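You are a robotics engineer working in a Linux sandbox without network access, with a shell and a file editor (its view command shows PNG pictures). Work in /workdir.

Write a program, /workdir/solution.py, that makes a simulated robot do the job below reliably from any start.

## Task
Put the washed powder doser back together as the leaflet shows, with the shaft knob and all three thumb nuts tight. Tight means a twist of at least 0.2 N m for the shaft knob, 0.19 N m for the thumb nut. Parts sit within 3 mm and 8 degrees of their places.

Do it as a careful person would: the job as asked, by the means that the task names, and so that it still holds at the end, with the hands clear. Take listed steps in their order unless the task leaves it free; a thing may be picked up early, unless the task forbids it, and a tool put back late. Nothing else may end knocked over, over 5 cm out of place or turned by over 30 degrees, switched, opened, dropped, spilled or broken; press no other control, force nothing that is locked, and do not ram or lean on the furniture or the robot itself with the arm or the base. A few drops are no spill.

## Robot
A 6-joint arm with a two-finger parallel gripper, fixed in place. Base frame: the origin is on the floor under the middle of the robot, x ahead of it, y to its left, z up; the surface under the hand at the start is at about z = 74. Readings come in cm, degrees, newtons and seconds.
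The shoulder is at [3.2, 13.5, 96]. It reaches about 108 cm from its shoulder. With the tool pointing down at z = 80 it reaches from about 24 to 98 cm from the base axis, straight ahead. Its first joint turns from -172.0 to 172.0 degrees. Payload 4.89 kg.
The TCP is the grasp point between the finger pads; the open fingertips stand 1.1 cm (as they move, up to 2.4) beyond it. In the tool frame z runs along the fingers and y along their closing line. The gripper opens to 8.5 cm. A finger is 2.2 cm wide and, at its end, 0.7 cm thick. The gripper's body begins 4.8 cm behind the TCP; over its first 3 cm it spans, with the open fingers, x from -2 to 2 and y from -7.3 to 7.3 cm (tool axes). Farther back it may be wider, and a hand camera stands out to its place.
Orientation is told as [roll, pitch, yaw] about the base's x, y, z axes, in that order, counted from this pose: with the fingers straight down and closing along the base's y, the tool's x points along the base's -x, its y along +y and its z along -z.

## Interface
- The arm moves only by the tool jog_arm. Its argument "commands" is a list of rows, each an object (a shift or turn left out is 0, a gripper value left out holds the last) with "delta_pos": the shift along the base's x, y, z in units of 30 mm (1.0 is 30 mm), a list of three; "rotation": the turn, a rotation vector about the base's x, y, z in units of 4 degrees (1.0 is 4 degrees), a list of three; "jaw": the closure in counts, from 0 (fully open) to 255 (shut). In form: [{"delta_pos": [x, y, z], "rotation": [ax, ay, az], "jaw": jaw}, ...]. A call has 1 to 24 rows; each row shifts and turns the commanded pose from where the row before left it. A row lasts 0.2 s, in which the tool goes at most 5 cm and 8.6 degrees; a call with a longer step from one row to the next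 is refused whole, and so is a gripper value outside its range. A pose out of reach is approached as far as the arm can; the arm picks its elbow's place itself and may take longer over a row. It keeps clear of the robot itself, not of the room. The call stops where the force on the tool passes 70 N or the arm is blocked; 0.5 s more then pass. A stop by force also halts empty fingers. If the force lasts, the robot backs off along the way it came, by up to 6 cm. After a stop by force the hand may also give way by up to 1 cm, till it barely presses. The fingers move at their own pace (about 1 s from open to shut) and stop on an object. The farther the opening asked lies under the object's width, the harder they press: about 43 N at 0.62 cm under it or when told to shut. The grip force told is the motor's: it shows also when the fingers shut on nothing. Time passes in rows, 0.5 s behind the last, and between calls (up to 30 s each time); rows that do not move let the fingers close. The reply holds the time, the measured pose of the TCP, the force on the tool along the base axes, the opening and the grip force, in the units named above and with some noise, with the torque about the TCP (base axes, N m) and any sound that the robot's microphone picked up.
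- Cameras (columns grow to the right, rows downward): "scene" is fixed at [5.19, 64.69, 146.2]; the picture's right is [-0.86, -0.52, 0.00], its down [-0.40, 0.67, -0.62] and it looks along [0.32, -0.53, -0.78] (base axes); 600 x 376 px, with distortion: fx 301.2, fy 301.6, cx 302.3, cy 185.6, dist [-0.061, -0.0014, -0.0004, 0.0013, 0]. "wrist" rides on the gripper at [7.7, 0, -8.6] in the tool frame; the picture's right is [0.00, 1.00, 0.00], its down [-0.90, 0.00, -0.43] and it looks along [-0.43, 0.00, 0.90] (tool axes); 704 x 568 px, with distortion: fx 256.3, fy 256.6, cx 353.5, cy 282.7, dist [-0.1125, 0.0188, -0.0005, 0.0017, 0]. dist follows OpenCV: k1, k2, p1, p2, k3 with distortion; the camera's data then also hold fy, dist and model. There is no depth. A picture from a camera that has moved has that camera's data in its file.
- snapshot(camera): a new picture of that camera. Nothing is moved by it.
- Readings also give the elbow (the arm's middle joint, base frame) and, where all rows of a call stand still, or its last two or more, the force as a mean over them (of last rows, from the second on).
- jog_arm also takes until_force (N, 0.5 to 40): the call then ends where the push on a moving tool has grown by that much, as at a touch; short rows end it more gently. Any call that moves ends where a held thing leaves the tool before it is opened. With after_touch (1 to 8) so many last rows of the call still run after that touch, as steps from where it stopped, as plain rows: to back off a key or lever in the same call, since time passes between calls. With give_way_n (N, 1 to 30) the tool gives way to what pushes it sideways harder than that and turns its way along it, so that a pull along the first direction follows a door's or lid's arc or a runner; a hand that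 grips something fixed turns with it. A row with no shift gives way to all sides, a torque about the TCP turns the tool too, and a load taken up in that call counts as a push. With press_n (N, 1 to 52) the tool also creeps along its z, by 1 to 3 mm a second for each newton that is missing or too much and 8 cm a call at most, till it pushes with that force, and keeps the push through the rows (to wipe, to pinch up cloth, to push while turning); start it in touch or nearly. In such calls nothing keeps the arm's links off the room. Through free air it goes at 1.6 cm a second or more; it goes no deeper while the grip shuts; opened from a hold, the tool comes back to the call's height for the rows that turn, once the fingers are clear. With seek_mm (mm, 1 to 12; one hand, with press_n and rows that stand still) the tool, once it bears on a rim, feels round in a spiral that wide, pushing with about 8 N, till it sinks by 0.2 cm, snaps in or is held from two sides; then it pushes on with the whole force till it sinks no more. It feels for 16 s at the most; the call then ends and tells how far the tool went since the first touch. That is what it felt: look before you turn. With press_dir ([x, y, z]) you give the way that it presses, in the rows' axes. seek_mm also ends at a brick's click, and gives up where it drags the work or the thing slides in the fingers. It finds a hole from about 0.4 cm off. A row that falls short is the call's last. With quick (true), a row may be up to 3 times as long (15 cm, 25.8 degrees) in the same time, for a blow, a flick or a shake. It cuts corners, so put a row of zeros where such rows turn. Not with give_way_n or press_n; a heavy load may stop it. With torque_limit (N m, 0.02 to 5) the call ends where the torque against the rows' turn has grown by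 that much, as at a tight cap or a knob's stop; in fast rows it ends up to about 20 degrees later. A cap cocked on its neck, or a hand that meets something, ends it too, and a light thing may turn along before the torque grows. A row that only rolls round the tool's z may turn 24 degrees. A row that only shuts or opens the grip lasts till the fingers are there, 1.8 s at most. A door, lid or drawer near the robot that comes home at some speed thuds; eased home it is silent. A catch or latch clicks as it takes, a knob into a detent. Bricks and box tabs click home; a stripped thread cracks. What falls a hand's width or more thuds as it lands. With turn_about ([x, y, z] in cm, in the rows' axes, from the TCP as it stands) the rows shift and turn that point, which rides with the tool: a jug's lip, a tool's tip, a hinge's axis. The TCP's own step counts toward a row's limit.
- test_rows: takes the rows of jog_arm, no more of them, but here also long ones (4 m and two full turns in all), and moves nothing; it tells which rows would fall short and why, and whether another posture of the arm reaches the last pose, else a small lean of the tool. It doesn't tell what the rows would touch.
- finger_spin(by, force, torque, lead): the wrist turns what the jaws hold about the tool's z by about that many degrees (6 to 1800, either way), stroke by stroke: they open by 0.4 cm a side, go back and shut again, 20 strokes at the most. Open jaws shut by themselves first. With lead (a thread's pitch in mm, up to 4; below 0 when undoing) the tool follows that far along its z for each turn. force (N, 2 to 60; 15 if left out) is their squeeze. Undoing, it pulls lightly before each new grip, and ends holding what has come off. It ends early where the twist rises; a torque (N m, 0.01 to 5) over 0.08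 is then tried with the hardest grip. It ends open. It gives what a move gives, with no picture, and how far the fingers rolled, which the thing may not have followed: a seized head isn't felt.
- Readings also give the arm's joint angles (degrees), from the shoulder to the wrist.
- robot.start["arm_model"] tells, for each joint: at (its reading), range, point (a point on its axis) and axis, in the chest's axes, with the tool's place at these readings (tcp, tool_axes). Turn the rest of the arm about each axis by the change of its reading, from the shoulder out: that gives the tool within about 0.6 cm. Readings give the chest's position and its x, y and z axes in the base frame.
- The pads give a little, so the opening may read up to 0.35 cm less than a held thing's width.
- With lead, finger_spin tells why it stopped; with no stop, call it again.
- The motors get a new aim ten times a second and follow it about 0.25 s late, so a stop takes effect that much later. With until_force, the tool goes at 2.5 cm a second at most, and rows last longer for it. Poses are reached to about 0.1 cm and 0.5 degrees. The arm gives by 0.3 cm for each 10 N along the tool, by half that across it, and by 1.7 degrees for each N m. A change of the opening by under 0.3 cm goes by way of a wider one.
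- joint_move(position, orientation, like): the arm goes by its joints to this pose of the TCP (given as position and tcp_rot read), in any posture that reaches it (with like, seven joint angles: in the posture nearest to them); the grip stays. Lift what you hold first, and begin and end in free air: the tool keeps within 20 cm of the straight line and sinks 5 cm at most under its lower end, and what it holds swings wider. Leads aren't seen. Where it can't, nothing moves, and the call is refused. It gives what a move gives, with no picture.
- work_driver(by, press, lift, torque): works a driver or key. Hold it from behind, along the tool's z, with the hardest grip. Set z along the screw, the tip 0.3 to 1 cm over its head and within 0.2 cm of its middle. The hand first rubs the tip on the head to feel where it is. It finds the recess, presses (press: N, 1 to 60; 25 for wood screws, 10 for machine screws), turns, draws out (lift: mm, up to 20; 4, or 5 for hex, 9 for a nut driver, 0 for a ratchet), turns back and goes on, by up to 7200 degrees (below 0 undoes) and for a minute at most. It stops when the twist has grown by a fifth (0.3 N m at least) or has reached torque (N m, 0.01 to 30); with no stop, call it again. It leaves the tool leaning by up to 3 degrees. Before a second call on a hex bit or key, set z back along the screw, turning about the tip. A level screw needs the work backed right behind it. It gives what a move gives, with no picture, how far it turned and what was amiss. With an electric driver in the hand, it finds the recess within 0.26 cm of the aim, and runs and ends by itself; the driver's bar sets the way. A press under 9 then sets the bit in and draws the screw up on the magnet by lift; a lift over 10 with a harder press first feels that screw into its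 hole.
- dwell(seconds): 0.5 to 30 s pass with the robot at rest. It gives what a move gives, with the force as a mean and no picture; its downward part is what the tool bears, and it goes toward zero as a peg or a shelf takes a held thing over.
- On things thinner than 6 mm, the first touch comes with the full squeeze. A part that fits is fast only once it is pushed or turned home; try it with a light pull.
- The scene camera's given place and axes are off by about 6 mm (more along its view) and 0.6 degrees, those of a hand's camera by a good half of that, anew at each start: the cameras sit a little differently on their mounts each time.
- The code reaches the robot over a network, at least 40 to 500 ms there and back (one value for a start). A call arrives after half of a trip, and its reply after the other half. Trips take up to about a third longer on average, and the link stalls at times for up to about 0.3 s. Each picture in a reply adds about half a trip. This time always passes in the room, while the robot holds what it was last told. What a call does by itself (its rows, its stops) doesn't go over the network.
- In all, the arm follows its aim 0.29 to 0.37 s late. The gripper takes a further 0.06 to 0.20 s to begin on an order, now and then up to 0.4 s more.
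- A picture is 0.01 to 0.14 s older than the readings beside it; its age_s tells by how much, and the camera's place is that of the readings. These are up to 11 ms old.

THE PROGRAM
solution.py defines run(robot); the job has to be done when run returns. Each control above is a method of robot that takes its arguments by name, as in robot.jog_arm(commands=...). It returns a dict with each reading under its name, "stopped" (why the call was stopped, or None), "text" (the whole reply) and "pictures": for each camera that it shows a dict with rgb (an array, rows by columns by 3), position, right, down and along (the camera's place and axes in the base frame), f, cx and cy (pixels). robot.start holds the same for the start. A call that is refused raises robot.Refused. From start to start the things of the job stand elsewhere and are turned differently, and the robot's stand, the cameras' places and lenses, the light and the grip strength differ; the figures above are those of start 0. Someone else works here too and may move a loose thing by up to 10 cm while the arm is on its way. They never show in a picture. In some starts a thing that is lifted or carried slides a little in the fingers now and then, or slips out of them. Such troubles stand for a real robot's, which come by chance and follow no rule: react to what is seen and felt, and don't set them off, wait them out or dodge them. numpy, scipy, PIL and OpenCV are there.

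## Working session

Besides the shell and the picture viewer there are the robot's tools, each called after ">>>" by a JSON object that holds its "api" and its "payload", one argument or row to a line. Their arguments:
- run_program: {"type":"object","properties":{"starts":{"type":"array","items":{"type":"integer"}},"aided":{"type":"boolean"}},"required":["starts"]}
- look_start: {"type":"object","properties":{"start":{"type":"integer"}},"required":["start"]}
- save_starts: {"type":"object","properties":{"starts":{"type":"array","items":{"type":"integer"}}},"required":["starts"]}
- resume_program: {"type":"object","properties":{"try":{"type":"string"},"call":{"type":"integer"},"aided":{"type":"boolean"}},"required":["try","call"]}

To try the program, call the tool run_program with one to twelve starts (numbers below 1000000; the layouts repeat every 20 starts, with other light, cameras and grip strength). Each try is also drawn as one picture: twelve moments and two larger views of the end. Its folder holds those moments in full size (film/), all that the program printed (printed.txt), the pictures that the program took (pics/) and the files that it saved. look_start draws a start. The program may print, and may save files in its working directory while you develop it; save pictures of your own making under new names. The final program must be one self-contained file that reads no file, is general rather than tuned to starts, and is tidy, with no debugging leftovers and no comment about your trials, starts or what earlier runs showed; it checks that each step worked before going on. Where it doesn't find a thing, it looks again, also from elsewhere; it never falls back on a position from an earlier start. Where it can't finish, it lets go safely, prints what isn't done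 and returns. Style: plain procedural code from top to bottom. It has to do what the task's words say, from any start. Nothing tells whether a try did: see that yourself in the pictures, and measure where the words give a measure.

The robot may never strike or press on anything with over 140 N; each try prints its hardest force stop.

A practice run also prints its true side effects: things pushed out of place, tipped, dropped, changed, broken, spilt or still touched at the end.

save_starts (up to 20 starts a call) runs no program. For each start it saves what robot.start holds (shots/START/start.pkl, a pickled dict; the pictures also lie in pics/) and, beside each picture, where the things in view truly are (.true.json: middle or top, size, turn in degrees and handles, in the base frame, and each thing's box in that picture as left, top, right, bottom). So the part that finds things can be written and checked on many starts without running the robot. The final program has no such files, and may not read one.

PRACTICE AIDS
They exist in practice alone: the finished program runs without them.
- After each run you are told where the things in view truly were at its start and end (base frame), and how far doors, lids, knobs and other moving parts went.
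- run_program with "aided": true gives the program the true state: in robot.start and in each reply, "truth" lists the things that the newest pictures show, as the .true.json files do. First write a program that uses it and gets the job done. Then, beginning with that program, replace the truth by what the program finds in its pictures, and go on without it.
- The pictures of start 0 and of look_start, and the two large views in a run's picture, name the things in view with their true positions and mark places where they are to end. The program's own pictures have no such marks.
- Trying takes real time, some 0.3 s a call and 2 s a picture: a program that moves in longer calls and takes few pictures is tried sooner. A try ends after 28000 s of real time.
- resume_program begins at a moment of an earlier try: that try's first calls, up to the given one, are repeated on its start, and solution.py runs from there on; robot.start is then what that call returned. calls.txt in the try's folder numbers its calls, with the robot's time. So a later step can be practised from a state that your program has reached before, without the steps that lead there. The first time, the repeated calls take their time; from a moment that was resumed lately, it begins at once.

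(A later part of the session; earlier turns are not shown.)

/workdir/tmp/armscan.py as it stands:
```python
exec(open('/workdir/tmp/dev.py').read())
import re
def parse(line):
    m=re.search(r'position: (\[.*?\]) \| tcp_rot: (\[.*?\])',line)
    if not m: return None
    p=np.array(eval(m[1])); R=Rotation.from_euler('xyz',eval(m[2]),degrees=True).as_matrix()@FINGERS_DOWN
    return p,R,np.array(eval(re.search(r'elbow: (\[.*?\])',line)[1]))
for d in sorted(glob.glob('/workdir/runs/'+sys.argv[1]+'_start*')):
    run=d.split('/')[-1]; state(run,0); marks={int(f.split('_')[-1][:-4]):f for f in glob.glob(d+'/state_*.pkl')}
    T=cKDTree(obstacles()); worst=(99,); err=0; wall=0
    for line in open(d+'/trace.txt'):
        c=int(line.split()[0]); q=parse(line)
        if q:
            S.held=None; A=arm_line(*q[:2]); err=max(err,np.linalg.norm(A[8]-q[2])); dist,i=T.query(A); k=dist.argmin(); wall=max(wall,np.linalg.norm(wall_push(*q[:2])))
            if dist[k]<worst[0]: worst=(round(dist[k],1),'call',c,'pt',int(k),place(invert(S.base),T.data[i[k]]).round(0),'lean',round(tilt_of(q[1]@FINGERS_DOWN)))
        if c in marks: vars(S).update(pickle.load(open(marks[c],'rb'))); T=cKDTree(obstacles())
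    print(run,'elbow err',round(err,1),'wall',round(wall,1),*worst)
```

>>> {"api": "run_program", "payload": {
  "starts": [2012,2013,2014,2015,2016,2017,2018,2019,2021,2024]
}}

```text
start 2012: the program ran to its end; ended at 1460 s after 677 calls; force stops 0; side effects: none; picture: runs/033_start2012/film.png
truly, at the start (base frame, cm): white dosing disc middle [50.7, 52.9, 75.3], turned -93.0 degrees; blue dosing disc middle [48.4, 3.7, 75.1], turned -86.0 degrees; dosing sleeve middle [66.9, 46.3, 76.3], turned 26.0 degrees; dosing sleeve middle [67.2, 67.9, 76.3], turned -120.0 degrees; dosing sleeve middle [73.6, 79.9, 76.3], turned 40.0 degrees; dosing sleeve middle [57.5, 29.7, 76.3], turned -107.0 degrees; dosing sleeve middle [64.0, 60.4, 76.3], turned 15.0 degrees; dosing sleeve middle [54.7, 64.7, 76.3], turned 79.0 degrees; spacer ring middle [72.4, 50.3, 74.6], turned 97.0 degrees; powder wiper middle [75.9, 10.9, 75.1], turned -4.0 degrees; hopper bridge middle [48.6, 29.1, 74.5], turned -92.0 degrees; steel hopper middle [72.3, -5.4, 80.2], turned -107.0 degrees; lump screen middle [47.9, -10.8, 75.5], turned -75.0 degrees; hopper lid middle [54.9, -25.0, 75.5], turned -91.0 degrees; shaft knob middle [53.1, 75.8, 75.1], turned 22.0 degrees; thumb nut middle [65.3, 54.7, 74.8], turned -106.0 degrees
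truly, at the end (base frame, cm): white dosing disc middle [69.0, 30.0, 79.9], turned -149.0 degrees; blue dosing disc middle [69.0, 30.0, 83.5], turned -90.0 degrees; dosing sleeve middle [71.3, 34.2, 80.9], turned 87.0 degrees; dosing sleeve middle [66.7, 25.8, 80.9], turned -89.0 degrees; dosing sleeve middle [71.5, 25.8, 80.9], turned 26.0 degrees; dosing sleeve middle [66.5, 34.1, 80.9], turned -44.0 degrees; dosing sleeve middle [64.2, 29.9, 80.9], turned 12.0 degrees; powder wiper middle [65.0, 37.0, 84.5], turned -90.0 degrees; hopper bridge middle [73.7, 30.0, 85.7], turned 90.0 degrees; steel hopper middle [73.8, 30.0, 89.0], turned -77.0 degrees; hopper lid middle [73.7, 30.0, 95.5], turned -31.0 degrees; shaft knob middle [69.0, 30.0, 85.7], turned 129.0 degrees; thumb nut middle [73.8, 40.0, 87.0], turned 21.0 degrees; thumb nut middle [73.8, 20.0, 87.0], turned 41.0 degrees; thumb nut middle [65.0, 40.0, 86.5], turned -94.0 degrees; wiper rest middle [63.0, 9.0, 74.8], turned -90.0 degrees
white disc: the fingers didn't close on it
sleeve: it slipped out of the fingers
bridge: the move ended early (stopped in row 8: the held thing left the tool; the commanded pose is now the measured one)
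nut: the move ended early (stopped in row 1: the held thing left the tool; the commanded pose is now the measured one)
The doser is assembled.

start 2013: the program ran to its end; ended at 1136 s after 579 calls; force stops 0; side effects: none; picture: runs/033_start2013/film.png
truly, at the start (base frame, cm): white dosing disc middle [60.5, 4.6, 75.3], turned -134.0 degrees; blue dosing disc middle [29.3, -27.1, 75.1], turned 136.0 degrees; dosing sleeve middle [82.3, -11.4, 76.3], turned -48.0 degrees; dosing sleeve middle [71.8, -15.2, 76.3], turned -48.0 degrees; dosing sleeve middle [82.3, 13.5, 76.3], turned 0.0 degrees; dosing sleeve middle [83.1, 0.5, 76.3], turned 82.0 degrees; dosing sleeve middle [69.1, -4.0, 76.3], turned -113.0 degrees; dosing sleeve middle [66.5, 15.2, 76.3], turned -67.0 degrees; spacer ring middle [87.4, 20.5, 74.6], turned -160.0 degrees; powder wiper middle [43.2, -32.8, 75.7], turned 41.0 degrees; hopper bridge middle [43.3, -10.4, 74.5], turned -111.0 degrees; steel hopper middle [38.8, -56.2, 80.2], turned -124.0 degrees; lump screen middle [48.6, -47.6, 75.5], turned 43.0 degrees; hopper lid middle [20.3, -48.2, 75.5], turned 137.0 degrees; shaft knob middle [89.6, -5.6, 75.1], turned 41.0 degrees; thumb nut middle [78.0, 16.4, 74.8], turned -132.0 degrees
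truly, at the end (base frame, cm): white dosing disc middle [59.4, -24.1, 79.9], turned -135.0 degrees; blue dosing disc middle [59.4, -24.0, 83.5], turned 165.0 degrees; dosing sleeve middle [60.7, -19.4, 80.9], turned -93.0 degrees; dosing sleeve middle [58.1, -28.8, 80.9], turned 90.0 degrees; dosing sleeve middle [56.1, -20.6, 80.9], turned 67.0 degrees; dosing sleeve middle [64.0, -22.8, 80.9], turned -54.0 degrees; dosing sleeve middle [54.8, -25.3, 80.9], turned -38.0 degrees; powder wiper middle [61.5, -16.3, 84.5], turned -135.0 degrees; hopper bridge middle [62.7, -27.5, 85.7], turned 45.0 degrees; steel hopper middle [62.8, -27.5, 89.0], turned -93.0 degrees; hopper lid middle [62.9, -27.4, 95.5], turned -178.0 degrees; shaft knob middle [59.4, -24.1, 85.7], turned 130.0 degrees; thumb nut middle [69.9, -20.4, 87.0], turned -22.0 degrees; thumb nut middle [55.7, -34.5, 87.0], turned -44.0 degrees; thumb nut middle [63.6, -14.2, 86.5], turned -138.0 degrees; wiper rest middle [40.3, -36.4, 74.8], turned -124.0 degrees
The doser is assembled.

start 2014: the program ran to its end; ended at 2501 s after 895 calls; force stops 0; side effects: none; picture: runs/033_start2014/film.png
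truly, at the start (base frame, cm): white dosing disc middle [51.4, -24.7, 75.3], turned -42.0 degrees; blue dosing disc middle [34.7, -35.5, 75.1], turned -166.0 degrees; dosing sleeve middle [67.4, -18.7, 76.3], turned -159.0 degrees; dosing sleeve middle [72.7, -8.8, 76.3], turned 122.0 degrees; dosing sleeve middle [59.2, -11.5, 76.3], turned -19.0 degrees; dosing sleeve middle [85.0, 3.5, 76.3], turned -108.0 degrees; dosing sleeve middle [73.0, -29.0, 76.3], turned -41.0 degrees; dosing sleeve middle [54.7, -6.2, 76.3], turned -76.0 degrees; spacer ring middle [75.6, 11.2, 74.6], turned -70.0 degrees; powder wiper middle [25.3, -73.2, 75.1], turned 130.0 degrees; hopper bridge middle [61.6, -59.6, 74.5], turned 167.0 degrees; steel hopper middle [36.8, -63.7, 80.2], turned -126.0 degrees; lump screen middle [14.3, -61.7, 75.5], turned 153.0 degrees; hopper lid middle [23.0, -50.1, 75.5], turned -25.0 degrees; shaft knob middle [66.5, -4.2, 75.1], turned -44.0 degrees; thumb nut middle [78.9, -4.4, 74.8], turned -31.0 degrees
truly, at the end (base frame, cm): white dosing disc middle [59.4, -38.2, 79.9], turned -73.0 degrees; blue dosing disc middle [34.7, -35.5, 75.1], turned -166.0 degrees; dosing sleeve middle [64.0, -36.7, 80.9], turned -98.0 degrees; dosing sleeve middle [55.8, -34.9, 80.9], turned 122.0 degrees; dosing sleeve middle [60.4, -33.5, 80.9], turned -59.0 degrees; dosing sleeve middle [54.7, -40.2, 84.7], turned 95.0 degrees; dosing sleeve middle [62.9, -41.4, 80.9], turned -100.0 degrees; dosing sleeve middle [55.4, -39.3, 81.0], turned -8.0 degrees; spacer ring middle [59.4, -38.2, 81.8], turned -116.0 degrees; powder wiper middle [25.3, -73.2, 75.1], turned 130.0 degrees; hopper bridge middle [61.6, -59.6, 74.5], turned 167.0 degrees; steel hopper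 middle [36.8, -63.7, 80.2], turned -126.0 degrees; lump screen middle [14.3, -61.7, 75.5], turned 153.0 degrees; hopper lid middle [23.0, -50.1, 75.5], turned -25.0 degrees; shaft knob middle [66.5, -4.2, 75.1], turned -44.0 degrees; thumb nut middle [78.9, -4.4, 74.8], turned -31.0 degrees
white disc: it isn't where it was
sleeve: it doesn't sit where it belongs
sleeve: it doesn't sit where it belongs
sleeve: it slipped out of the fingers
sleeve: it doesn't sit where it belongs
sleeve: it sits badly in the fingers
sleeve: it doesn't sit where it belongs
sleeve: it isn't where it was
sleeve: it wasn't found
sleeve: it wasn't found
Stopped: the sleeve couldn't be fitted.
Not done: the sleeve isn't fitted, the sleeve isn't fitted, the blue disc isn't fitted, the knob isn't fitted, the wiper isn't fitted, the nut isn't fitted, the bridge isn't fitted, the nut isn't fitted, the nut isn't fitted, the hopper isn't fitted, the screen isn't fitted, the lid isn't fitted.

start 2015: the program ran to its end; ended at 1344 s after 652 calls; force stops 0; side effects: none; picture: runs/033_start2015/film.png
truly, at the start (base frame, cm): white dosing disc middle [59.5, -1.3, 75.3], turned -133.0 degrees; blue dosing disc middle [24.3, -37.9, 75.1], turned -16.0 degrees; dosing sleeve middle [77.7, -22.4, 76.3], turned -150.0 degrees; dosing sleeve middle [69.8, 8.9, 76.3], turned -137.0 degrees; dosing sleeve middle [69.2, -23.7, 76.3], turned -55.0 degrees; dosing sleeve middle [89.6, -5.8, 76.3], turned 22.0 degrees; dosing sleeve middle [67.3, -45.1, 76.3], turned 43.0 degrees; dosing sleeve middle [64.7, -20.7, 76.3], turned 55.0 degrees; spacer ring middle [78.3, -5.4, 74.6], turned 149.0 degrees; powder wiper middle [38.5, -47.6, 75.7], turned -135.0 degrees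; hopper bridge middle [45.5, -22.4, 74.5], turned 10.0 degrees; steel hopper middle [48.7, -50.7, 79.6], turned -56.0 degrees; lump screen middle [21.0, -73.9, 75.5], turned -52.0 degrees; hopper lid middle [8.7, -50.4, 75.5], turned 21.0 degrees; shaft knob middle [91.1, 8.1, 75.1], turned -38.0 degrees; thumb nut middle [63.3, 12.0, 74.8], turned -147.0 degrees
truly, at the end (base frame, cm): 
sleeve: the move ended early (stopped in row 12: the held thing left the tool; the commanded pose is now the measured one)
sleeve: it slipped out of the fingers
wiper: it slipped out of the fingers
The doser is assembled.

start 2016: the program ran to its end; ended at 1346 s after 645 calls; force stops 0; side effects: none; picture: runs/033_start2016/film.png
truly, at the start (base frame, cm): white dosing disc middle [63.3, 3.1, 75.3], turned -21.0 degrees; blue dosing disc middle [34.4, -30.7, 75.1], turned -146.0 degrees; dosing sleeve middle [43.6, -6.7, 76.3], turned 46.0 degrees; dosing sleeve middle [84.0, 8.1, 76.3], turned 31.0 degrees; dosing sleeve middle [75.0, 20.5, 76.3], turned -172.0 degrees; dosing sleeve middle [71.7, -12.0, 76.3], turned 27.0 degrees; dosing sleeve middle [86.9, -7.1, 76.3], turned 156.0 degrees; dosing sleeve middle [80.4, 0.2, 76.3], turned -179.0 degrees; spacer ring middle [88.5, 4.2, 74.6], turned 46.0 degrees; powder wiper middle [39.1, -14.2, 75.1], turned 13.0 degrees; hopper bridge middle [49.5, -15.2, 74.5], turned -136.0 degrees; steel hopper middle [59.6, -50.3, 79.6], turned -94.0 degrees; lump screen middle [27.8, -62.5, 75.5], turned -8.0 degrees; hopper lid middle [15.8, -39.2, 75.5], turned -134.0 degrees; shaft knob middle [77.2, 10.1, 75.1], turned 12.0 degrees; thumb nut middle [77.9, -11.2, 74.8], turned 50.0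 degrees
truly, at the end (base frame, cm): white dosing disc middle [62.9, -27.6, 79.9], turned -74.0 degrees; blue dosing disc middle [62.9, -27.6, 83.5], turned -135.0 degrees; dosing sleeve middle [67.5, -26.3, 80.9], turned 105.0 degrees; dosing sleeve middle [58.3, -28.9, 80.9], turned -84.0 degrees; dosing sleeve middle [61.7, -32.2, 80.9], turned 130.0 degrees; dosing sleeve middle [64.1, -22.9, 80.9], turned 90.0 degrees; dosing sleeve middle [59.5, -24.3, 80.9], turned 133.0 degrees; powder wiper middle [65.0, -19.9, 84.5], turned -135.0 degrees; hopper bridge middle [66.3, -31.0, 85.7], turned 45.0 degrees; steel hopper middle [66.3, -31.0, 89.0], turned -79.0 degrees; hopper lid middle [66.3, -31.0, 95.5], turned -90.0 degrees; shaft knob middle [62.9, -27.6, 85.7], turned 130.0 degrees; thumb nut middle [67.2, -17.7, 86.5], turned 161.0 degrees; thumb nut middle [59.3, -38.0, 87.0], turned 86.0 degrees; thumb nut middle [73.4, -23.9, 87.0], turned -100.0 degrees; leaflet middle [96.5, -28.1, 87.3], turned -138.0 degrees
sleeve: the move ended early (stopped in row 8: the held thing left the tool; the commanded pose is now the measured one)
nut: it isn't where it was
The doser is assembled.

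start 2017: the program ran to its end; ended at 1001 s after 501 calls; force stops 0; side effects: none; picture: runs/033_start2017/film.png
truly, at the start (base frame, cm): white dosing disc middle [67.7, 2.7, 75.3], turned -133.0 degrees; blue dosing disc middle [31.8, -30.4, 75.1], turned 27.0 degrees; dosing sleeve middle [86.1, -13.0, 76.3], turned -17.0 degrees; dosing sleeve middle [39.5, -19.8, 76.3], turned 46.0 degrees; dosing sleeve middle [96.4, 5.3, 76.3], turned -132.0 degrees; dosing sleeve middle [79.6, -21.3, 76.3], turned 119.0 degrees; dosing sleeve middle [89.4, 1.8, 76.3], turned -66.0 degrees; dosing sleeve middle [96.8, -9.9, 76.3], turned -90.0 degrees; spacer ring middle [78.9, 13.5, 74.6], turned -7.0 degrees; powder wiper middle [56.8, -45.2, 75.1], turned -171.0 degrees; hopper bridge middle [53.6, -16.8, 74.5], turned -140.0 degrees; steel hopper middle [43.1, -56.0, 80.2], turned -130.0 degrees; lump screen middle [28.1, -61.4, 75.5], turned 8.0 degrees; hopper lid middle [17.6, -42.4, 75.5], turned -45.0 degrees; shaft knob middle [80.2, 6.3, 75.1], turned 20.0 degrees; thumb nut middle [55.3, 5.9, 74.8], turned 99.0 degrees
truly, at the end (base frame, cm): white dosing disc middle [62.9, -27.6, 79.9], turned -135.0 degrees; blue dosing disc middle [62.9, -27.6, 83.5], turned 45.0 degrees; dosing sleeve middle [64.2, -23.0, 80.9], turned -62.0 degrees; dosing sleeve middle [67.6, -26.4, 80.9], turned 121.0 degrees; dosing sleeve middle [61.7, -32.3, 80.9], turned 169.0 degrees; dosing sleeve middle [58.3, -28.9, 80.9], turned -170.0 degrees; dosing sleeve middle [59.6, -24.2, 80.9], turned -106.0 degrees; powder wiper middle [65.0, -19.8, 84.5], turned -136.0 degrees; hopper bridge middle [66.3, -31.0, 85.7], turned 45.0 degrees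; steel hopper middle [66.3, -31.0, 89.0], turned -100.0 degrees; hopper lid middle [66.3, -31.0, 95.5], turned 0.0 degrees; shaft knob middle [62.9, -27.6, 85.7], turned 127.0 degrees; thumb nut middle [73.4, -23.9, 87.0], turned -140.0 degrees; thumb nut middle [59.2, -38.1, 87.0], turned 137.0 degrees; thumb nut middle [67.2, -17.7, 86.5], turned 161.0 degrees; leaflet middle [98.2, -29.0, 87.3], turned -136.0 degrees
The doser is assembled.

start 2018: the program ran to its end; ended at 1255 s after 567 calls; force stops 0; side effects: none; picture: runs/033_start2018/film.png
truly, at the start (base frame, cm): white dosing disc middle [62.0, -32.8, 75.3], turned -129.0 degrees; blue dosing disc middle [28.7, -70.0, 75.1], turned -136.0 degrees; dosing sleeve middle [37.4, -51.5, 76.3], turned 77.0 degrees; dosing sleeve middle [74.6, -42.9, 76.3], turned 137.0 degrees; dosing sleeve middle [70.5, -52.3, 76.3], turned 167.0 degrees; dosing sleeve middle [83.2, -49.2, 76.3], turned -142.0 degrees; dosing sleeve middle [80.0, -34.6, 76.3], turned 109.0 degrees; dosing sleeve middle [63.1, -50.3, 76.3], turned -20.0 degrees; spacer ring middle [72.0, -59.0, 74.6], turned 139.0 degrees; powder wiper middle [48.5, -79.6, 75.6], turned 12.0 degrees; hopper bridge middle [47.7, -57.0, 74.5], turned 27.0 degrees; steel hopper middle [46.0, -92.2, 80.2], turned -140.0 degrees; lump screen middle [17.8, -94.6, 75.5], turned -55.0 degrees; hopper lid middle [11.6, -83.1, 75.5], turned -158.0 degrees; shaft knob middle [67.7, -20.5, 75.1], turned 89.0 degrees; thumb nut middle [77.7, -26.2, 74.8], turned -103.0 degrees
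truly, at the end (base frame, cm): white dosing disc middle [59.4, -66.5, 79.9], turned -134.0 degrees; blue dosing disc middle [59.4, -66.5, 83.5], turned -135.0 degrees; dosing sleeve middle [60.6, -61.8, 80.9], turned 78.0 degrees; dosing sleeve middle [56.0, -63.1, 80.9], turned 168.0 degrees; dosing sleeve middle [64.0, -65.1, 80.9], turned 76.0 degrees; dosing sleeve middle [54.8, -67.7, 80.9], turned 128.0 degrees; dosing sleeve middle [58.2, -71.1, 80.9], turned 79.0 degrees; powder wiper middle [61.5, -58.7, 84.5], turned -135.0 degrees; hopper bridge middle [62.7, -69.9, 85.7], turned -135.0 degrees; steel hopper middle [62.8, -69.8, 89.0], turned -126.0 degrees; hopper lid middle [62.9, -69.8, 95.5], turned 112.0 degrees; shaft knob middle [59.4, -66.5, 85.7], turned 175.0 degrees; thumb nut middle [69.9, -62.8, 87.0], turned 10.0 degrees; thumb nut middle [63.6, -56.6, 86.5], turned -138.0 degrees; thumb nut middle [55.7, -76.9, 87.0], turned 69.0 degrees; wiper rest middle [45.8, -78.3, 74.8], turned -126.0 degrees
white disc: it isn't where it was
The doser is assembled.

start 2019: the program ran to its end; ended at 1429 s after 719 calls; force stops 0; side effects: none; picture: runs/033_start2019/film.png
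truly, at the start (base frame, cm): white dosing disc middle [54.4, -8.5, 75.3], turned -135.0 degrees; blue dosing disc middle [23.3, -40.5, 75.1], turned 48.0 degrees; dosing sleeve middle [70.8, 5.6, 76.3], turned -65.0 degrees; dosing sleeve middle [65.3, -47.5, 76.3], turned -119.0 degrees; dosing sleeve middle [78.3, -20.9, 76.3], turned 109.0 degrees; dosing sleeve middle [74.4, -9.9, 76.3], turned 118.0 degrees; dosing sleeve middle [64.8, -22.6, 76.3], turned 105.0 degrees; dosing sleeve middle [72.5, -3.4, 76.3], turned 44.0 degrees; spacer ring middle [78.7, -6.1, 74.6], turned -142.0 degrees; powder wiper middle [14.9, -51.2, 75.1], turned -32.0 degrees; hopper bridge middle [39.5, -24.0, 74.5], turned -145.0 degrees; steel hopper middle [55.2, -55.5, 79.6], turned 105.0 degrees; lump screen middle [23.8, -73.5, 75.5], turned 150.0 degrees; hopper lid middle [4.0, -54.8, 75.5], turned 162.0 degrees; shaft knob middle [65.1, 12.7, 75.1], turned -62.0 degrees; thumb nut middle [31.0, -22.1, 74.8], turned -129.0 degrees
truly, at the end (base frame, cm): white dosing disc middle [52.3, -38.2, 79.9], turned -136.0 degrees; blue dosing disc middle [52.3, -38.2, 83.5], turned 105.0 degrees; dosing sleeve middle [51.0, -42.8, 80.9], turned -106.0 degrees; dosing sleeve middle [53.6, -33.6, 80.9], turned 76.0 degrees; dosing sleeve middle [49.0, -34.8, 80.9], turned 150.0 degrees; dosing sleeve middle [57.0, -37.0, 80.9], turned 15.0 degrees; dosing sleeve middle [47.7, -39.4, 80.9], turned -62.0 degrees; powder wiper middle [54.4, -30.4, 84.5], turned -135.0 degrees; hopper bridge middle [55.8, -41.6, 85.7], turned 45.0 degrees; steel hopper middle [55.7, -41.6, 89.0], turned 103.0 degrees; hopper lid middle [55.7, -41.6, 95.5], turned -168.0 degrees; shaft knob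 middle [52.3, -38.2, 85.7], turned -3.0 degrees; thumb nut middle [56.6, -28.3, 86.5], turned -19.0 degrees; thumb nut middle [62.8, -34.5, 87.0], turned 177.0 degrees; thumb nut middle [48.6, -48.7, 87.0], turned -136.0 degrees; wiper rest middle [33.2, -48.8, 74.8], turned -135.0 degrees
sleeve: it slipped out of the fingers
sleeve: the move ended early (stopped in row 1: the held thing left the tool; the commanded pose is now the measured one)
knob: the move ended early (stopped in row 15: the held thing left the tool; the commanded pose is now the measured one)
screen: the move ended early (stopped in row 9: the held thing left the tool; the commanded pose is now the measured one)
The doser is assembled.

start 2021: the program ran to its end; ended at 952 s after 500 calls; force stops 0; side effects: none; picture: runs/033_start2021/film.png
truly, at the start (base frame, cm): white dosing disc middle [61.9, -1.3, 75.3], turned -132.0 degrees; blue dosing disc middle [28.7, -36.7, 75.1], turned -128.0 degrees; dosing sleeve middle [68.0, -41.5, 76.3], turned -143.0 degrees; dosing sleeve middle [44.1, -23.0, 76.3], turned 143.0 degrees; dosing sleeve middle [49.6, -18.5, 76.3], turned 28.0 degrees; dosing sleeve middle [74.9, -10.2, 76.3], turned -116.0 degrees; dosing sleeve middle [68.1, -16.5, 76.3], turned 159.0 degrees; dosing sleeve middle [67.7, 13.8, 76.3], turned -173.0 degrees; spacer ring middle [74.0, -19.5, 74.6], turned -82.0 degrees; powder wiper middle [59.8, -50.0, 75.1], turned -178.0 degrees; hopper bridge middle [41.6, -13.6, 74.5], turned 44.0 degrees; steel hopper middle [33.6, -54.5, 80.2], turned -135.0 degrees; lump screen middle [25.1, -67.8, 75.5], turned 149.0 degrees; hopper lid middle [10.6, -49.0, 75.5], turned -159.0 degrees; shaft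 knob middle [87.6, -10.4, 75.1], turned 140.0 degrees; thumb nut middle [78.3, 10.6, 74.8], turned -157.0 degrees
truly, at the end (base frame, cm): white dosing disc middle [59.4, -31.2, 79.9], turned -136.0 degrees; blue dosing disc middle [59.4, -31.1, 83.5], turned -76.0 degrees; dosing sleeve middle [56.1, -27.7, 80.9], turned 171.0 degrees; dosing sleeve middle [64.0, -30.0, 80.9], turned 103.0 degrees; dosing sleeve middle [54.7, -32.4, 80.9], turned 136.0 degrees; dosing sleeve middle [60.7, -26.5, 80.9], turned 97.0 degrees; dosing sleeve middle [58.0, -35.8, 80.9], turned 127.0 degrees; powder wiper middle [61.5, -23.4, 84.5], turned -135.0 degrees; hopper bridge middle [62.8, -34.5, 85.7], turned -135.0 degrees; steel hopper middle [62.8, -34.5, 89.0], turned -105.0 degrees; hopper lid middle [62.7, -34.5, 95.5], turned -99.0 degrees; shaft knob middle [59.4, -31.1, 85.7], turned -109.0 degrees; thumb nut middle [55.7, -41.6, 87.0], turned -57.0 degrees; thumb nut middle [69.9, -27.5, 87.0], turned 136.0 degrees; thumb nut middle [63.6, -21.2, 86.5], turned -138.0 degrees; leaflet middle [92.5, -31.6, 87.3], turned -136.0 degrees
The doser is assembled.

start 2024: the program ran to its end; ended at 1291 s after 620 calls; force stops 0; side effects: none; picture: runs/033_start2024/film.png
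truly, at the start (base frame, cm): white dosing disc middle [35.7, 39.1, 75.3], turned -68.0 degrees; blue dosing disc middle [35.4, -3.8, 75.1], turned 8.0 degrees; dosing sleeve middle [65.3, 53.1, 76.3], turned -155.0 degrees; dosing sleeve middle [65.0, 36.8, 76.3], turned -173.0 degrees; dosing sleeve middle [44.9, 54.3, 76.3], turned 68.0 degrees; dosing sleeve middle [64.7, 23.1, 76.3], turned 32.0 degrees; dosing sleeve middle [63.0, 46.8, 76.3], turned -168.0 degrees; dosing sleeve middle [54.1, 62.5, 76.3], turned -157.0 degrees; spacer ring middle [50.6, 42.3, 74.6], turned -14.0 degrees; powder wiper middle [31.5, -19.5, 75.1], turned -75.0 degrees; hopper bridge middle [36.1, 14.6, 74.5], turned 0.0 degrees; steel hopper middle [78.1, 1.0, 79.6], turned -81.0 degrees; lump screen middle [61.6, -35.8, 75.5], turned 0.0 degrees; hopper lid middle [33.6, -33.0, 75.5], turned -42.0 degrees; shaft knob middle [47.6, 60.0, 75.1], turned 170.0 degrees; thumb nut middle [34.2, 24.6, 74.8], turned -159.0 degrees
truly, at the end (base frame, cm): white dosing disc middle [54.0, 15.0, 79.9], turned -90.0 degrees; blue dosing disc middle [54.0, 15.0, 83.5], turned 30.0 degrees; dosing sleeve middle [49.2, 15.1, 80.9], turned -156.0 degrees; dosing sleeve middle [56.4, 19.2, 80.9], turned -113.0 degrees; dosing sleeve middle [51.6, 10.9, 80.9], turned -53.0 degrees; dosing sleeve middle [51.6, 19.2, 80.9], turned 133.0 degrees; dosing sleeve middle [56.4, 10.9, 80.9], turned 144.0 degrees; powder wiper middle [50.0, 22.0, 84.5], turned -90.0 degrees; hopper bridge middle [58.8, 15.0, 85.7], turned 90.0 degrees; steel hopper middle [58.8, 15.0, 89.0], turned -67.0 degrees; hopper lid middle [58.7, 15.0, 95.5], turned 33.0 degrees; shaft knob middle [54.0, 15.0, 85.7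], turned -62.0 degrees; thumb nut middle [58.8, 5.0, 87.0], turned -52.0 degrees; thumb nut middle [50.0, 25.0, 86.5], turned 26.0 degrees; thumb nut middle [58.8, 25.0, 87.0], turned 105.0 degrees; leaflet middle [80.3, 34.0, 87.3], turned -92.0 degrees
ring: it isn't where it was
The doser is assembled.
```

```bash
cd /workdir && cat tmp/lg.sh; cat tmp/show.py; wc -l runs/033_start2014/log.txt; grep -n "HITCH\|hitch\|sleeve:" runs/033_start2014/log.txt | head -30; grep -c "leant\|was blocked" runs/033*/trace.txt; python3 tmp/armscan.py 033 | tail -14
```

```text
#!/bin/bash
# lg.sh run start from to : log lines ; tr for trace
awk -v a=$3 -v b=$4 '{n=substr($1,2)+0; if(n>=a&&n<=b)print}' /workdir/runs/$1_start$2/log.txt | grep -v -E "steady|CHECK| step | stroke " | cut -c1-${5:-150}
exec(open('/workdir/tmp/dev.py').read())
# show.py run k1 k2 ... : crops of shots with the gripper mask's outline
run=sys.argv[1]; ims=[]
for k in sys.argv[2:]:
    if '_' in k: run=k; continue
    v=shot(run,int(k)); im=np.ascontiguousarray(draw(v,[]))
    if v.on_wrist: cv2.drawContours(im,cv2.findContours(v.free.astype(np.uint8),cv2.RETR_LIST,cv2.CHAIN_APPROX_NONE)[0],-1,(255,120,0),1); im=im[:480,92:612].copy()
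    cv2.putText(im,k,(5,20),0,.7,(255,0,255),2); ims.append(im)
sheet(ims,min(len(ims),4 if len(ims)>6 else 3))
773 runs/033_start2014/log.txt
26:[34 t73 p16] HITCH white disc it isn't where it was [ 51.6 -24.8  81.3] 4.07
190:[190 t378 p62] HITCH sleeve it doesn't sit where it belongs [ 54.4 -39.7  89.1] 3.74
252:[258 t581 p88] HITCH sleeve it doesn't sit where it belongs [ 54.6 -40.   89. ] 3.73
360:[391 t996 p141] HITCH sleeve it slipped out of the fingers [81.9  7.9 83.3] 0.0
405:[440 t1142 p157] HITCH sleeve it doesn't sit where it belongs [ 54.4 -39.9  91. ] 3.71
486:[532 t1423 p189] HITCH sleeve it sits badly in the fingers [ 54.9 -39.6  85.9] 3.08
521:[573 t1551 p202] HITCH sleeve it doesn't sit where it belongs [ 54.4 -39.8  91. ] 3.74
611:[686 t1886 p252] HITCH sleeve it isn't where it was [ 53.8 -42.1  98.1] 4.09
693:[794 t2195 p300] HITCH sleeve it wasn't found [ 56.2 -43.2  92.4] 4.09
771:[893 t2496 p344] HITCH sleeve it wasn't found [ 54.8 -40.5  92.2] 4.09
runs/033_start2012/trace.txt:0
runs/033_start2013/trace.txt:0
runs/033_start2014/trace.txt:0
runs/033_start2015/trace.txt:0
runs/033_start2016/trace.txt:0
runs/033_start2017/trace.txt:0
runs/033_start2018/trace.txt:0
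runs/033_start2019/trace.txt:0
runs/033_start2021/trace.txt:0
runs/033_start2024/trace.txt:0
033_start2012 elbow err 1.2 wall 0 11.6 call 557 pt 3 [ 4.  9. 14.] lean 49
033_start2013 elbow err 1.2 wall 0 14.2 call 466 pt 3 [-4. 11. 13.] lean 8
033_start2014 elbow err 1.3 wall 0 12.2 call 502 pt 3 [-26.  21.   5.] lean 41
033_start2015 elbow err 1.1 wall 0 8.3 call 198 pt 3 [ 5. 10. 13.] lean 42
033_start2016 elbow err 1.2 wall 0 17.0 call 321 pt 3 [-5.  5. 12.] lean 0
033_start2017 elbow err 1.1 wall 0 15.9 call 131 pt 3 [ 5. 10. 13.] lean 12
033_start2018 elbow err 1.1 wall 0 13.9 call 73 pt 2 [-4. 10. 13.] lean 12
033_start2019 elbow err 1.1 wall 0 13.4 call 76 pt 0 [25. 11. 26.] lean 0
033_start2021 elbow err 1.1 wall 0 12.8 call 253 pt 0 [25.  3. 23.] lean 14
033_start2024 elbow err 1.2 wall 0 13.3 call 91 pt 0 [28.  9. 24.] lean 12
```

View /workdir/runs/033_start2014/film.png

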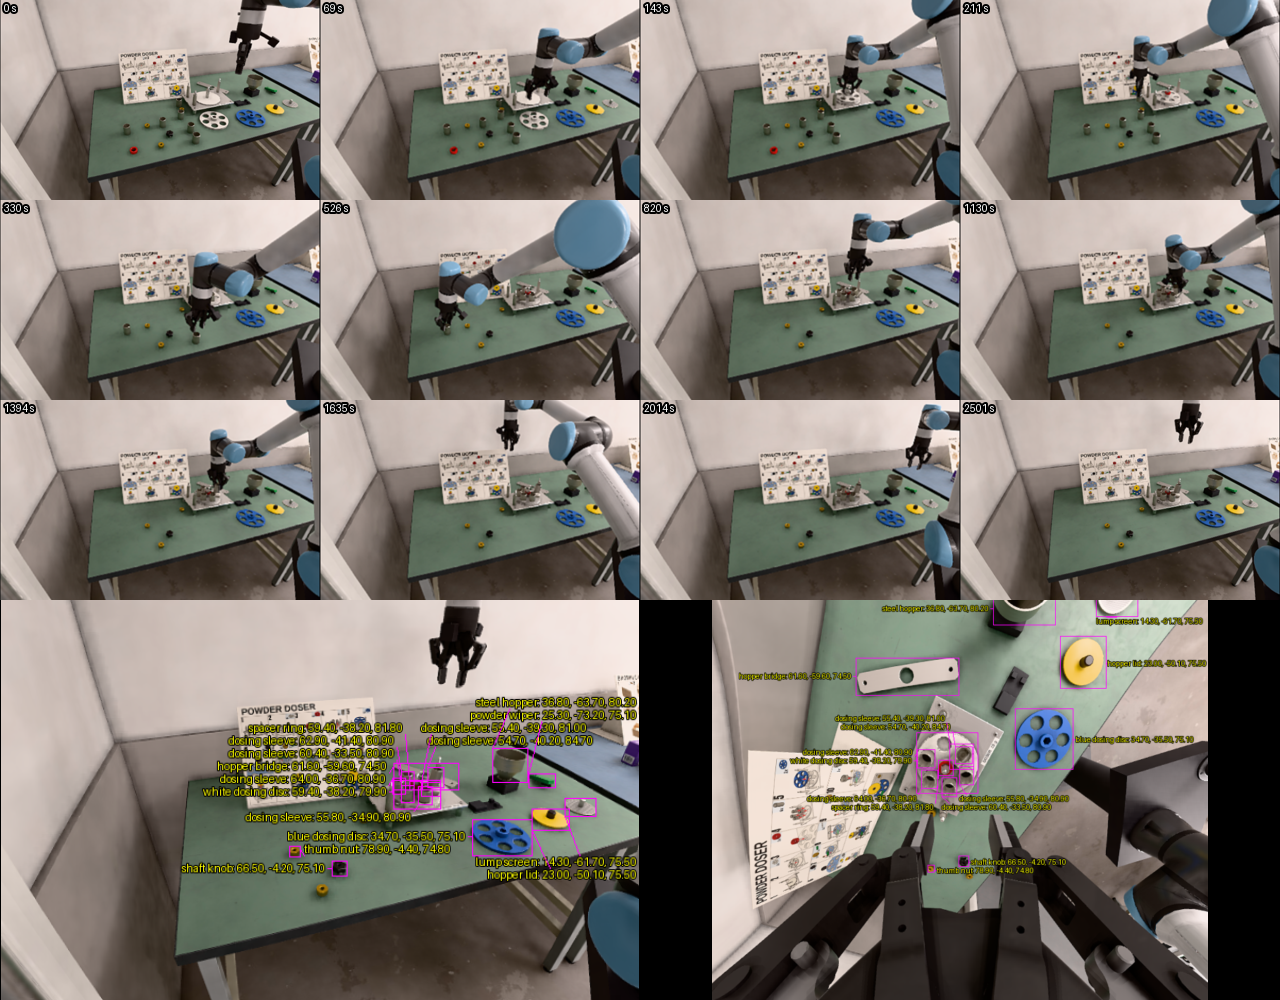

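```bash
cd /workdir && sed -n 150,262p runs/033_start2014/log.txt | cut -c1-190
```

```text
[153 t313 p51] put sleeve 0 0.5 [ 56.21 -34.84  84.3 ]
[154 t315 p51] steady [ 0.04 -0.01  0.   -0.13  0.02  0.11] [8. 8. 6.]
[155 t318 p51] lowered True [-0.01 -0.03  0.06] [-0.8 -1.  -0.3] [0.0, 0.0, 0.02]
[157 t322 p51] steady [-0.01 -0.02  0.01 -0.12  0.02  0.  ] [8. 8. 1.]
[158 t322 p52] stack [0.06 0.04 4.6 ] -0.28 0.8
[158 t322 p52] seated [ 0.1  -0.04 -0.03] [ 0.  0. -0.] 0.84
[158 t322 p52] CHECKPOINT 6
[158 t322 p52] plan sleeve 1.21
[158 t322 p52] take sleeve [54.7 -6.2 74. ] tilt 0 grip [ 0.   -0.    5.64] 3.2 lean 0
[159 t326 p52] steady [-0.23 -0.08 -0.05 -0.07  0.27  0.  ] [8. 8. 2.]
[161 t328 p53] remeasure sleeve [-0.04  0.01  0.  ] [ 0.  0. -0.] 1.0
[162 t330 p53] steady [-0.06  0.07  0.07 -0.09  0.05  0.  ] [8. 8. 3.]
[163 t330 p54] remeasure sleeve [0.   0.01 0.  ] [0. 0. 0.] 0.81
[164 t332 p54] steady [ 0.05 -0.13  0.03 -0.09  0.05  0.  ] [8. 8. 4.]
[165 t334 p54] down [-0.04 -0.08 -0.03] [-0.4  0.5 -0.2]
[167 t337 p54] shut 3.07 25.7 [-0.04 -0.09 -0.03] [-0.3  0.2  0.2]
[168 t337 p55] remeasure sleeve [-0.05 -0.08  0.  ] [ 0.  0. -0.] 0.51
[168 t337 p55] grip [ 0.06 -0.   -0.02] [-0.2 -0.1  0.1]
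[171 t347 p55] steady [ 0.04 -0.02 -0.1   0.03 -0.02 -0.34] [8. 8. 5.]
[172 t347 p56] in hand [-0.02  0.01 -0.1  -0.   -0.3  -0.04] 0.62 w 3.07
[172 t347 p56] put sleeve 0 0.5 [ 54.79 -39.5   84.12]
[173 t349 p56] steady [ 0.1  -0.1  -0.14 -0.22  0.13  0.2 ] [8. 8. 6.]
[174 t350 p56] lowered True [ 0.04 -0.02  0.8 ] [-0.6  0.  -0.9] [0.02, 0.08, -0.02]
[175 t354 p56] pushed True [ 0.01 -0.06  0.05] [-0.8  0.6 -0.1] [0.0, 0.01, 0.02]
[176 t354 p57] in hand [-0.59  0.04  0.42  0.   -6.85 -0.06] 0.47 w 3.07
[176 t354 p57] home [-0.25 -0.59 -0.37]
[178 t358 p57] steady [ 0.12 -0.09  0.17  0.03 -0.13 -0.04] [8. 8. 1.]
[179 t358 p58] in hand [ 0.3  -0.04  0.14  0.06  6.84 -0.02] 0.62 w 3.07
[179 t358 p58] put sleeve 1 0.5 [ 54.94 -39.25  84.68]
[180 t360 p58] steady [ 0.04 -0.08  0.03  0.   -0.04 -0.02] [8. 8. 2.]
[181 t362 p58] lowered True [-0.   -0.02  0.46] [ 0.2 -0.3  0.2] [-0.01, -0.02, 0.02]
[182 t364 p58] pushed True [-0.11 -0.16  0.34] [-1.1 -1.4  0.1] [-0.05, 0.02, 0.0]
[183 t364 p59] in hand [ 0.27  0.02 -0.04 -0.11  4.9   0.14] 0.57 w 3.07
[183 t364 p59] home [0.04 0.07 0.38]
[185 t370 p59] steady [-0.02  0.01  0.01  0.   -0.04 -0.  ] [8. 8. 1.]
[186 t370 p60] stack [0.01 0.01 4.6 ] 0.06 0.58
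[186 t370 p60] seated [-0.01  0.11 -0.01] [ 0.  0. -0.] 0.19
[187 t372 p60] steady [-0.09 -0.03 -0.01  0.28 -0.1   0.05] [8. 8. 2.]
[189 t378 p61] steady [-0.06 -0.04  0.04  0.09  0.05  0.15] [8. 8. 3.]
[190 t378 p62] seated [-0.13  0.08 -0.13] [0. 0. 0.] 0.18
[190 t378 p62] HITCH sleeve it doesn't sit where it belongs [ 54.4 -39.7  89.1] 3.74
[192 t380 p63] stack [ 0.03 -0.    4.6 ] 0.12 0.49
[192 t380 p63] seated [-0.14 -0.06 -0.05] [ 0.  0. -0.] 0.22
[193 t387 p63] steady [-0.01 -0.07 -0.06 -0.03  0.22 -0.15] [8. 8. 4.]
[195 t393 p64] steady [ 0.1   0.15  0.02  0.14 -0.03  0.15] [8. 8. 5.]
[196 t393 p65] seated [-0.21  0.05  0.06] [0. 0. 0.] 0.19
[198 t401 p65] steady [ 0.09  0.09 -0.2   0.09  0.05  0.13] [8. 8. 6.]
[200 t406 p66] steady [-0.02 -0.04 -0.11 -0.08  0.06 -0.17] [8. 8. 7.]
[202 t410 p67] steady [ 0.05 -0.08 -0.1  -0.41  0.04  0.03] [8. 8. 8.]
[203 t410 p68] recognise sleeve [ 35.8 -71.   76.3] -> [ 35.8 -71.   76.3] tilt 0 0.0
[203 t410 p68] recognise sleeve [ 79.2 -53.8  75.6] -> [ 78.8 -52.7  77.3] tilt 80 0.25
[203 t410 p68] recognise sleeve [ 77.2 -51.   75.6] -> [ 77.4 -50.4  76.7] tilt 78 0.41
[203 t410 p68] recognise sleeve [ 81.2 -57.8  80.1] -> [ 81.6 -56.9  79.6] tilt 35 0.32
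[203 t410 p68] recognise sleeve [ 75.2 -48.6  75.6] -> [ 75.8 -47.9  76.2] tilt 80 0.38
[203 t410 p68] recognise sleeve [ 21.6 -50.6  75.6] -> [ 21.8 -50.6  76.6] tilt 12 -0.08
[203 t410 p68] recognise sleeve [ 71.2 -41.8  75.6] -> [ 71.4 -40.9  76. ] tilt 95 0.5
[205 t426 p68] steady [ 0.01 -0.32  0.05  0.2  -0.1   0.39] [8. 8. 8.]
[207 t432 p69] steady [ 0.06 -0.16 -0.11  0.28  0.06 -0.21] [8. 8. 8.]
[209 t437 p70] steady [-0.06 -0.08 -0.08  0.17 -0.14 -0.11] [8. 8. 8.]
[210 t437 p71] recognise sleeve [ 71.4 -40.9  76. ] -> [ 71.3 -40.2  75.9] tilt 84 0.3
[212 t448 p71] steady [ 0.11 -0.03  0.1  -0.06  0.08  0.31] [8. 8. 8.]
[214 t452 p72] steady [ 0.05  0.08  0.01  0.   -0.   -0.49] [8. 8. 8.]
[216 t457 p73] steady [ 0.14  0.03  0.06  0.19 -0.05  0.21] [8. 8. 8.]
[217 t457 p74] recognise sleeve [ 77.4 -50.4  76.7] -> [ 79.  -49.3  75.8] tilt 85 0.16
[217 t457 p74] recognise sleeve [ 79.  -49.3  75.8] -> [ 79.1 -49.4  75.6] tilt 87 0.2
[219 t468 p74] steady [-0.    0.11  0.11  0.28 -0.05 -0.23] [8. 8. 8.]
[221 t473 p75] steady [ 0.08  0.46 -0.07  0.    0.36  0.07] [8. 8. 8.]
[223 t478 p76] steady [-0.02  0.16  0.06 -0.29  0.08 -0.33] [8. 8. 8.]
[224 t478 p77] recognise sleeve [ 75.8 -47.9  76.2] -> [ 76.5 -46.7  76.5] tilt 80 0.17
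[224 t478 p77] recognise sleeve [ 76.5 -46.7  76.5] -> [ 75.8 -45.3  75.6] tilt 87 0.08
[224 t478 p77] missed {'sleeve': 1}
[226 t490 p77] steady [-0.04  0.1   0.21  0.27 -0.07  0.15] [8. 8. 8.]
[228 t494 p78] steady [-0.06  0.14  0.18  0.13  0.16  0.05] [8. 8. 8.]
[230 t499 p79] steady [-0.06  0.06  0.08  0.09 -0.03  0.05] [8. 8. 8.]
[231 t499 p80] recognise sleeve [ 54.8 -39.5  81.4] -> [ 54.4 -40.2  80.9] tilt 65 0.72
[231 t499 p80] plan sleeve 0.92
[231 t499 p80] take sleeve [85.   3.5 74. ] tilt 0 grip [-0.16  0.    5.82] 3.2 lean 12
[232 t518 p80] steady [ 0.1   0.05  0.19 -0.1  -0.1  -0.02] [8. 8. 8.]
[234 t520 p81] remeasure sleeve [-0.03 -0.    0.  ] [0. 0. 0.] 0.98
[235 t522 p81] steady [ 0.1  -0.05  0.   -0.1   0.1  -0.02] [8. 8. 8.]
[236 t522 p82] remeasure sleeve [-0.    0.01  0.  ] [0. 0. 0.] 0.94
[237 t524 p82] steady [ 0.01 -0.01  0.05 -0.1   0.1  -0.02] [8. 8. 8.]
[238 t526 p82] down [-0.    0.06  0.04] [0.2 0.  0.5]
[240 t529 p82] shut 3.13 25.7 [-0.01  0.05  0.04] [ 0.3 -0.1  0.5]
[241 t529 p83] remeasure sleeve [0.01 0.06 0.  ] [ 0.  0. -0.] 0.65
[241 t529 p83] grip [0.01 0.01 0.04] [-0.1  0.   0. ]
[244 t542 p83] steady [-0.05  0.19  0.73 -0.02 -0.38  0.11] [8. 8. 8.]
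[245 t542 p84] in hand [-0.02  0.01 -0.33 -0.    0.06 -0.08] 0.36 w 3.08
[245 t542 p84] put sleeve 0 0.32 [ 54.9  -39.34  84.46]
[246 t544 p84] steady [ 0.1   0.18  0.64  0.11 -0.35  0.19] [8. 8. 8.]
[247 t546 p84] lowered True [0.04 0.14 0.75] [ 0.6  0.9 -0.3] [-0.02, 0.02, 0.0]
[248 t548 p84] pushed True [-0.03  0.11  0.67] [-0.7  0.7 -0.1] [-0.02, -0.01, -0.03]
[249 t566 p84] seek [-0.01  0.09  0.53] [4.8 7.6 9.5]
[250 t568 p84] pushed True [-0.01  0.05  0.21] [0.7 0.1 0.2] [-0.01, -0.02, -0.02]
[251 t568 p85] in hand [ 0.75  0.2   0.57 -0.07 12.73  0.41] 0.4 w 3.08
[251 t568 p85] home [-0.01  0.05  0.21]
[253 t572 p85] steady [ 0.17  0.02  0.12 -0.21  0.23 -0.12] [1. 1. 1.]
[254 t572 p86] stack [0.  0.  4.6] 3.35 0.55
[254 t572 p86] seated [ 0.1   0.15 -0.04] [0. 0. 0.] 0.28
[255 t575 p86] steady [-0.12  0.09  0.04 -0.25 -0.12 -0.31] [2. 2. 2.]
[257 t581 p87] steady [ 0.06 -0.11  0.    0.1  -0.17  0.39] [3. 3. 3.]
[258 t581 p88] seated [0.04 0.24 0.03] [ 0.  0. -0.] 0.21
[258 t581 p88] HITCH sleeve it doesn't sit where it belongs [ 54.6 -40.   89. ] 3.73
[260 t583 p89] stack [ 0.04 -0.01  4.6 ] 3.79 0.48
[260 t583 p89] seated [-0.17  0.33  0.05] [0. 0. 0.] 0.25
[261 t590 p89] steady [-0.09 -0.12  0.    0.    0.32  0.11] [4. 4. 4.]
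[263 t596 p90] steady [-0.18 -0.14 -0.04 -0.17 -0.1  -0.09] [5. 5. 5.]
[264 t596 p91] seated [ 0.03  0.22 -0.01] [0. 0. 0.] 0.2
[266 t604 p91] steady [-0.17 -0.19 -0.12  0.07  0.27 -0.15] [6. 6. 6.]
[268 t608 p92] steady [ 0.   -0.07 -0.11 -0.37  0.17 -0.05] [7. 7. 7.]
[270 t613 p93] steady [-0.   -0.18 -0.13 -0.09  0.03  0.15] [8. 8. 8.]
[271 t613 p94] recognise sleeve [ 36.  -71.1  76.3] -> [ 36.  -71.1  76.3] tilt 0 0.0
[271 t613 p94] recognise sleeve [ 80.4 -54.7  75.6] -> [ 79.9 -53.2  76.4] tilt 55 0.39
```

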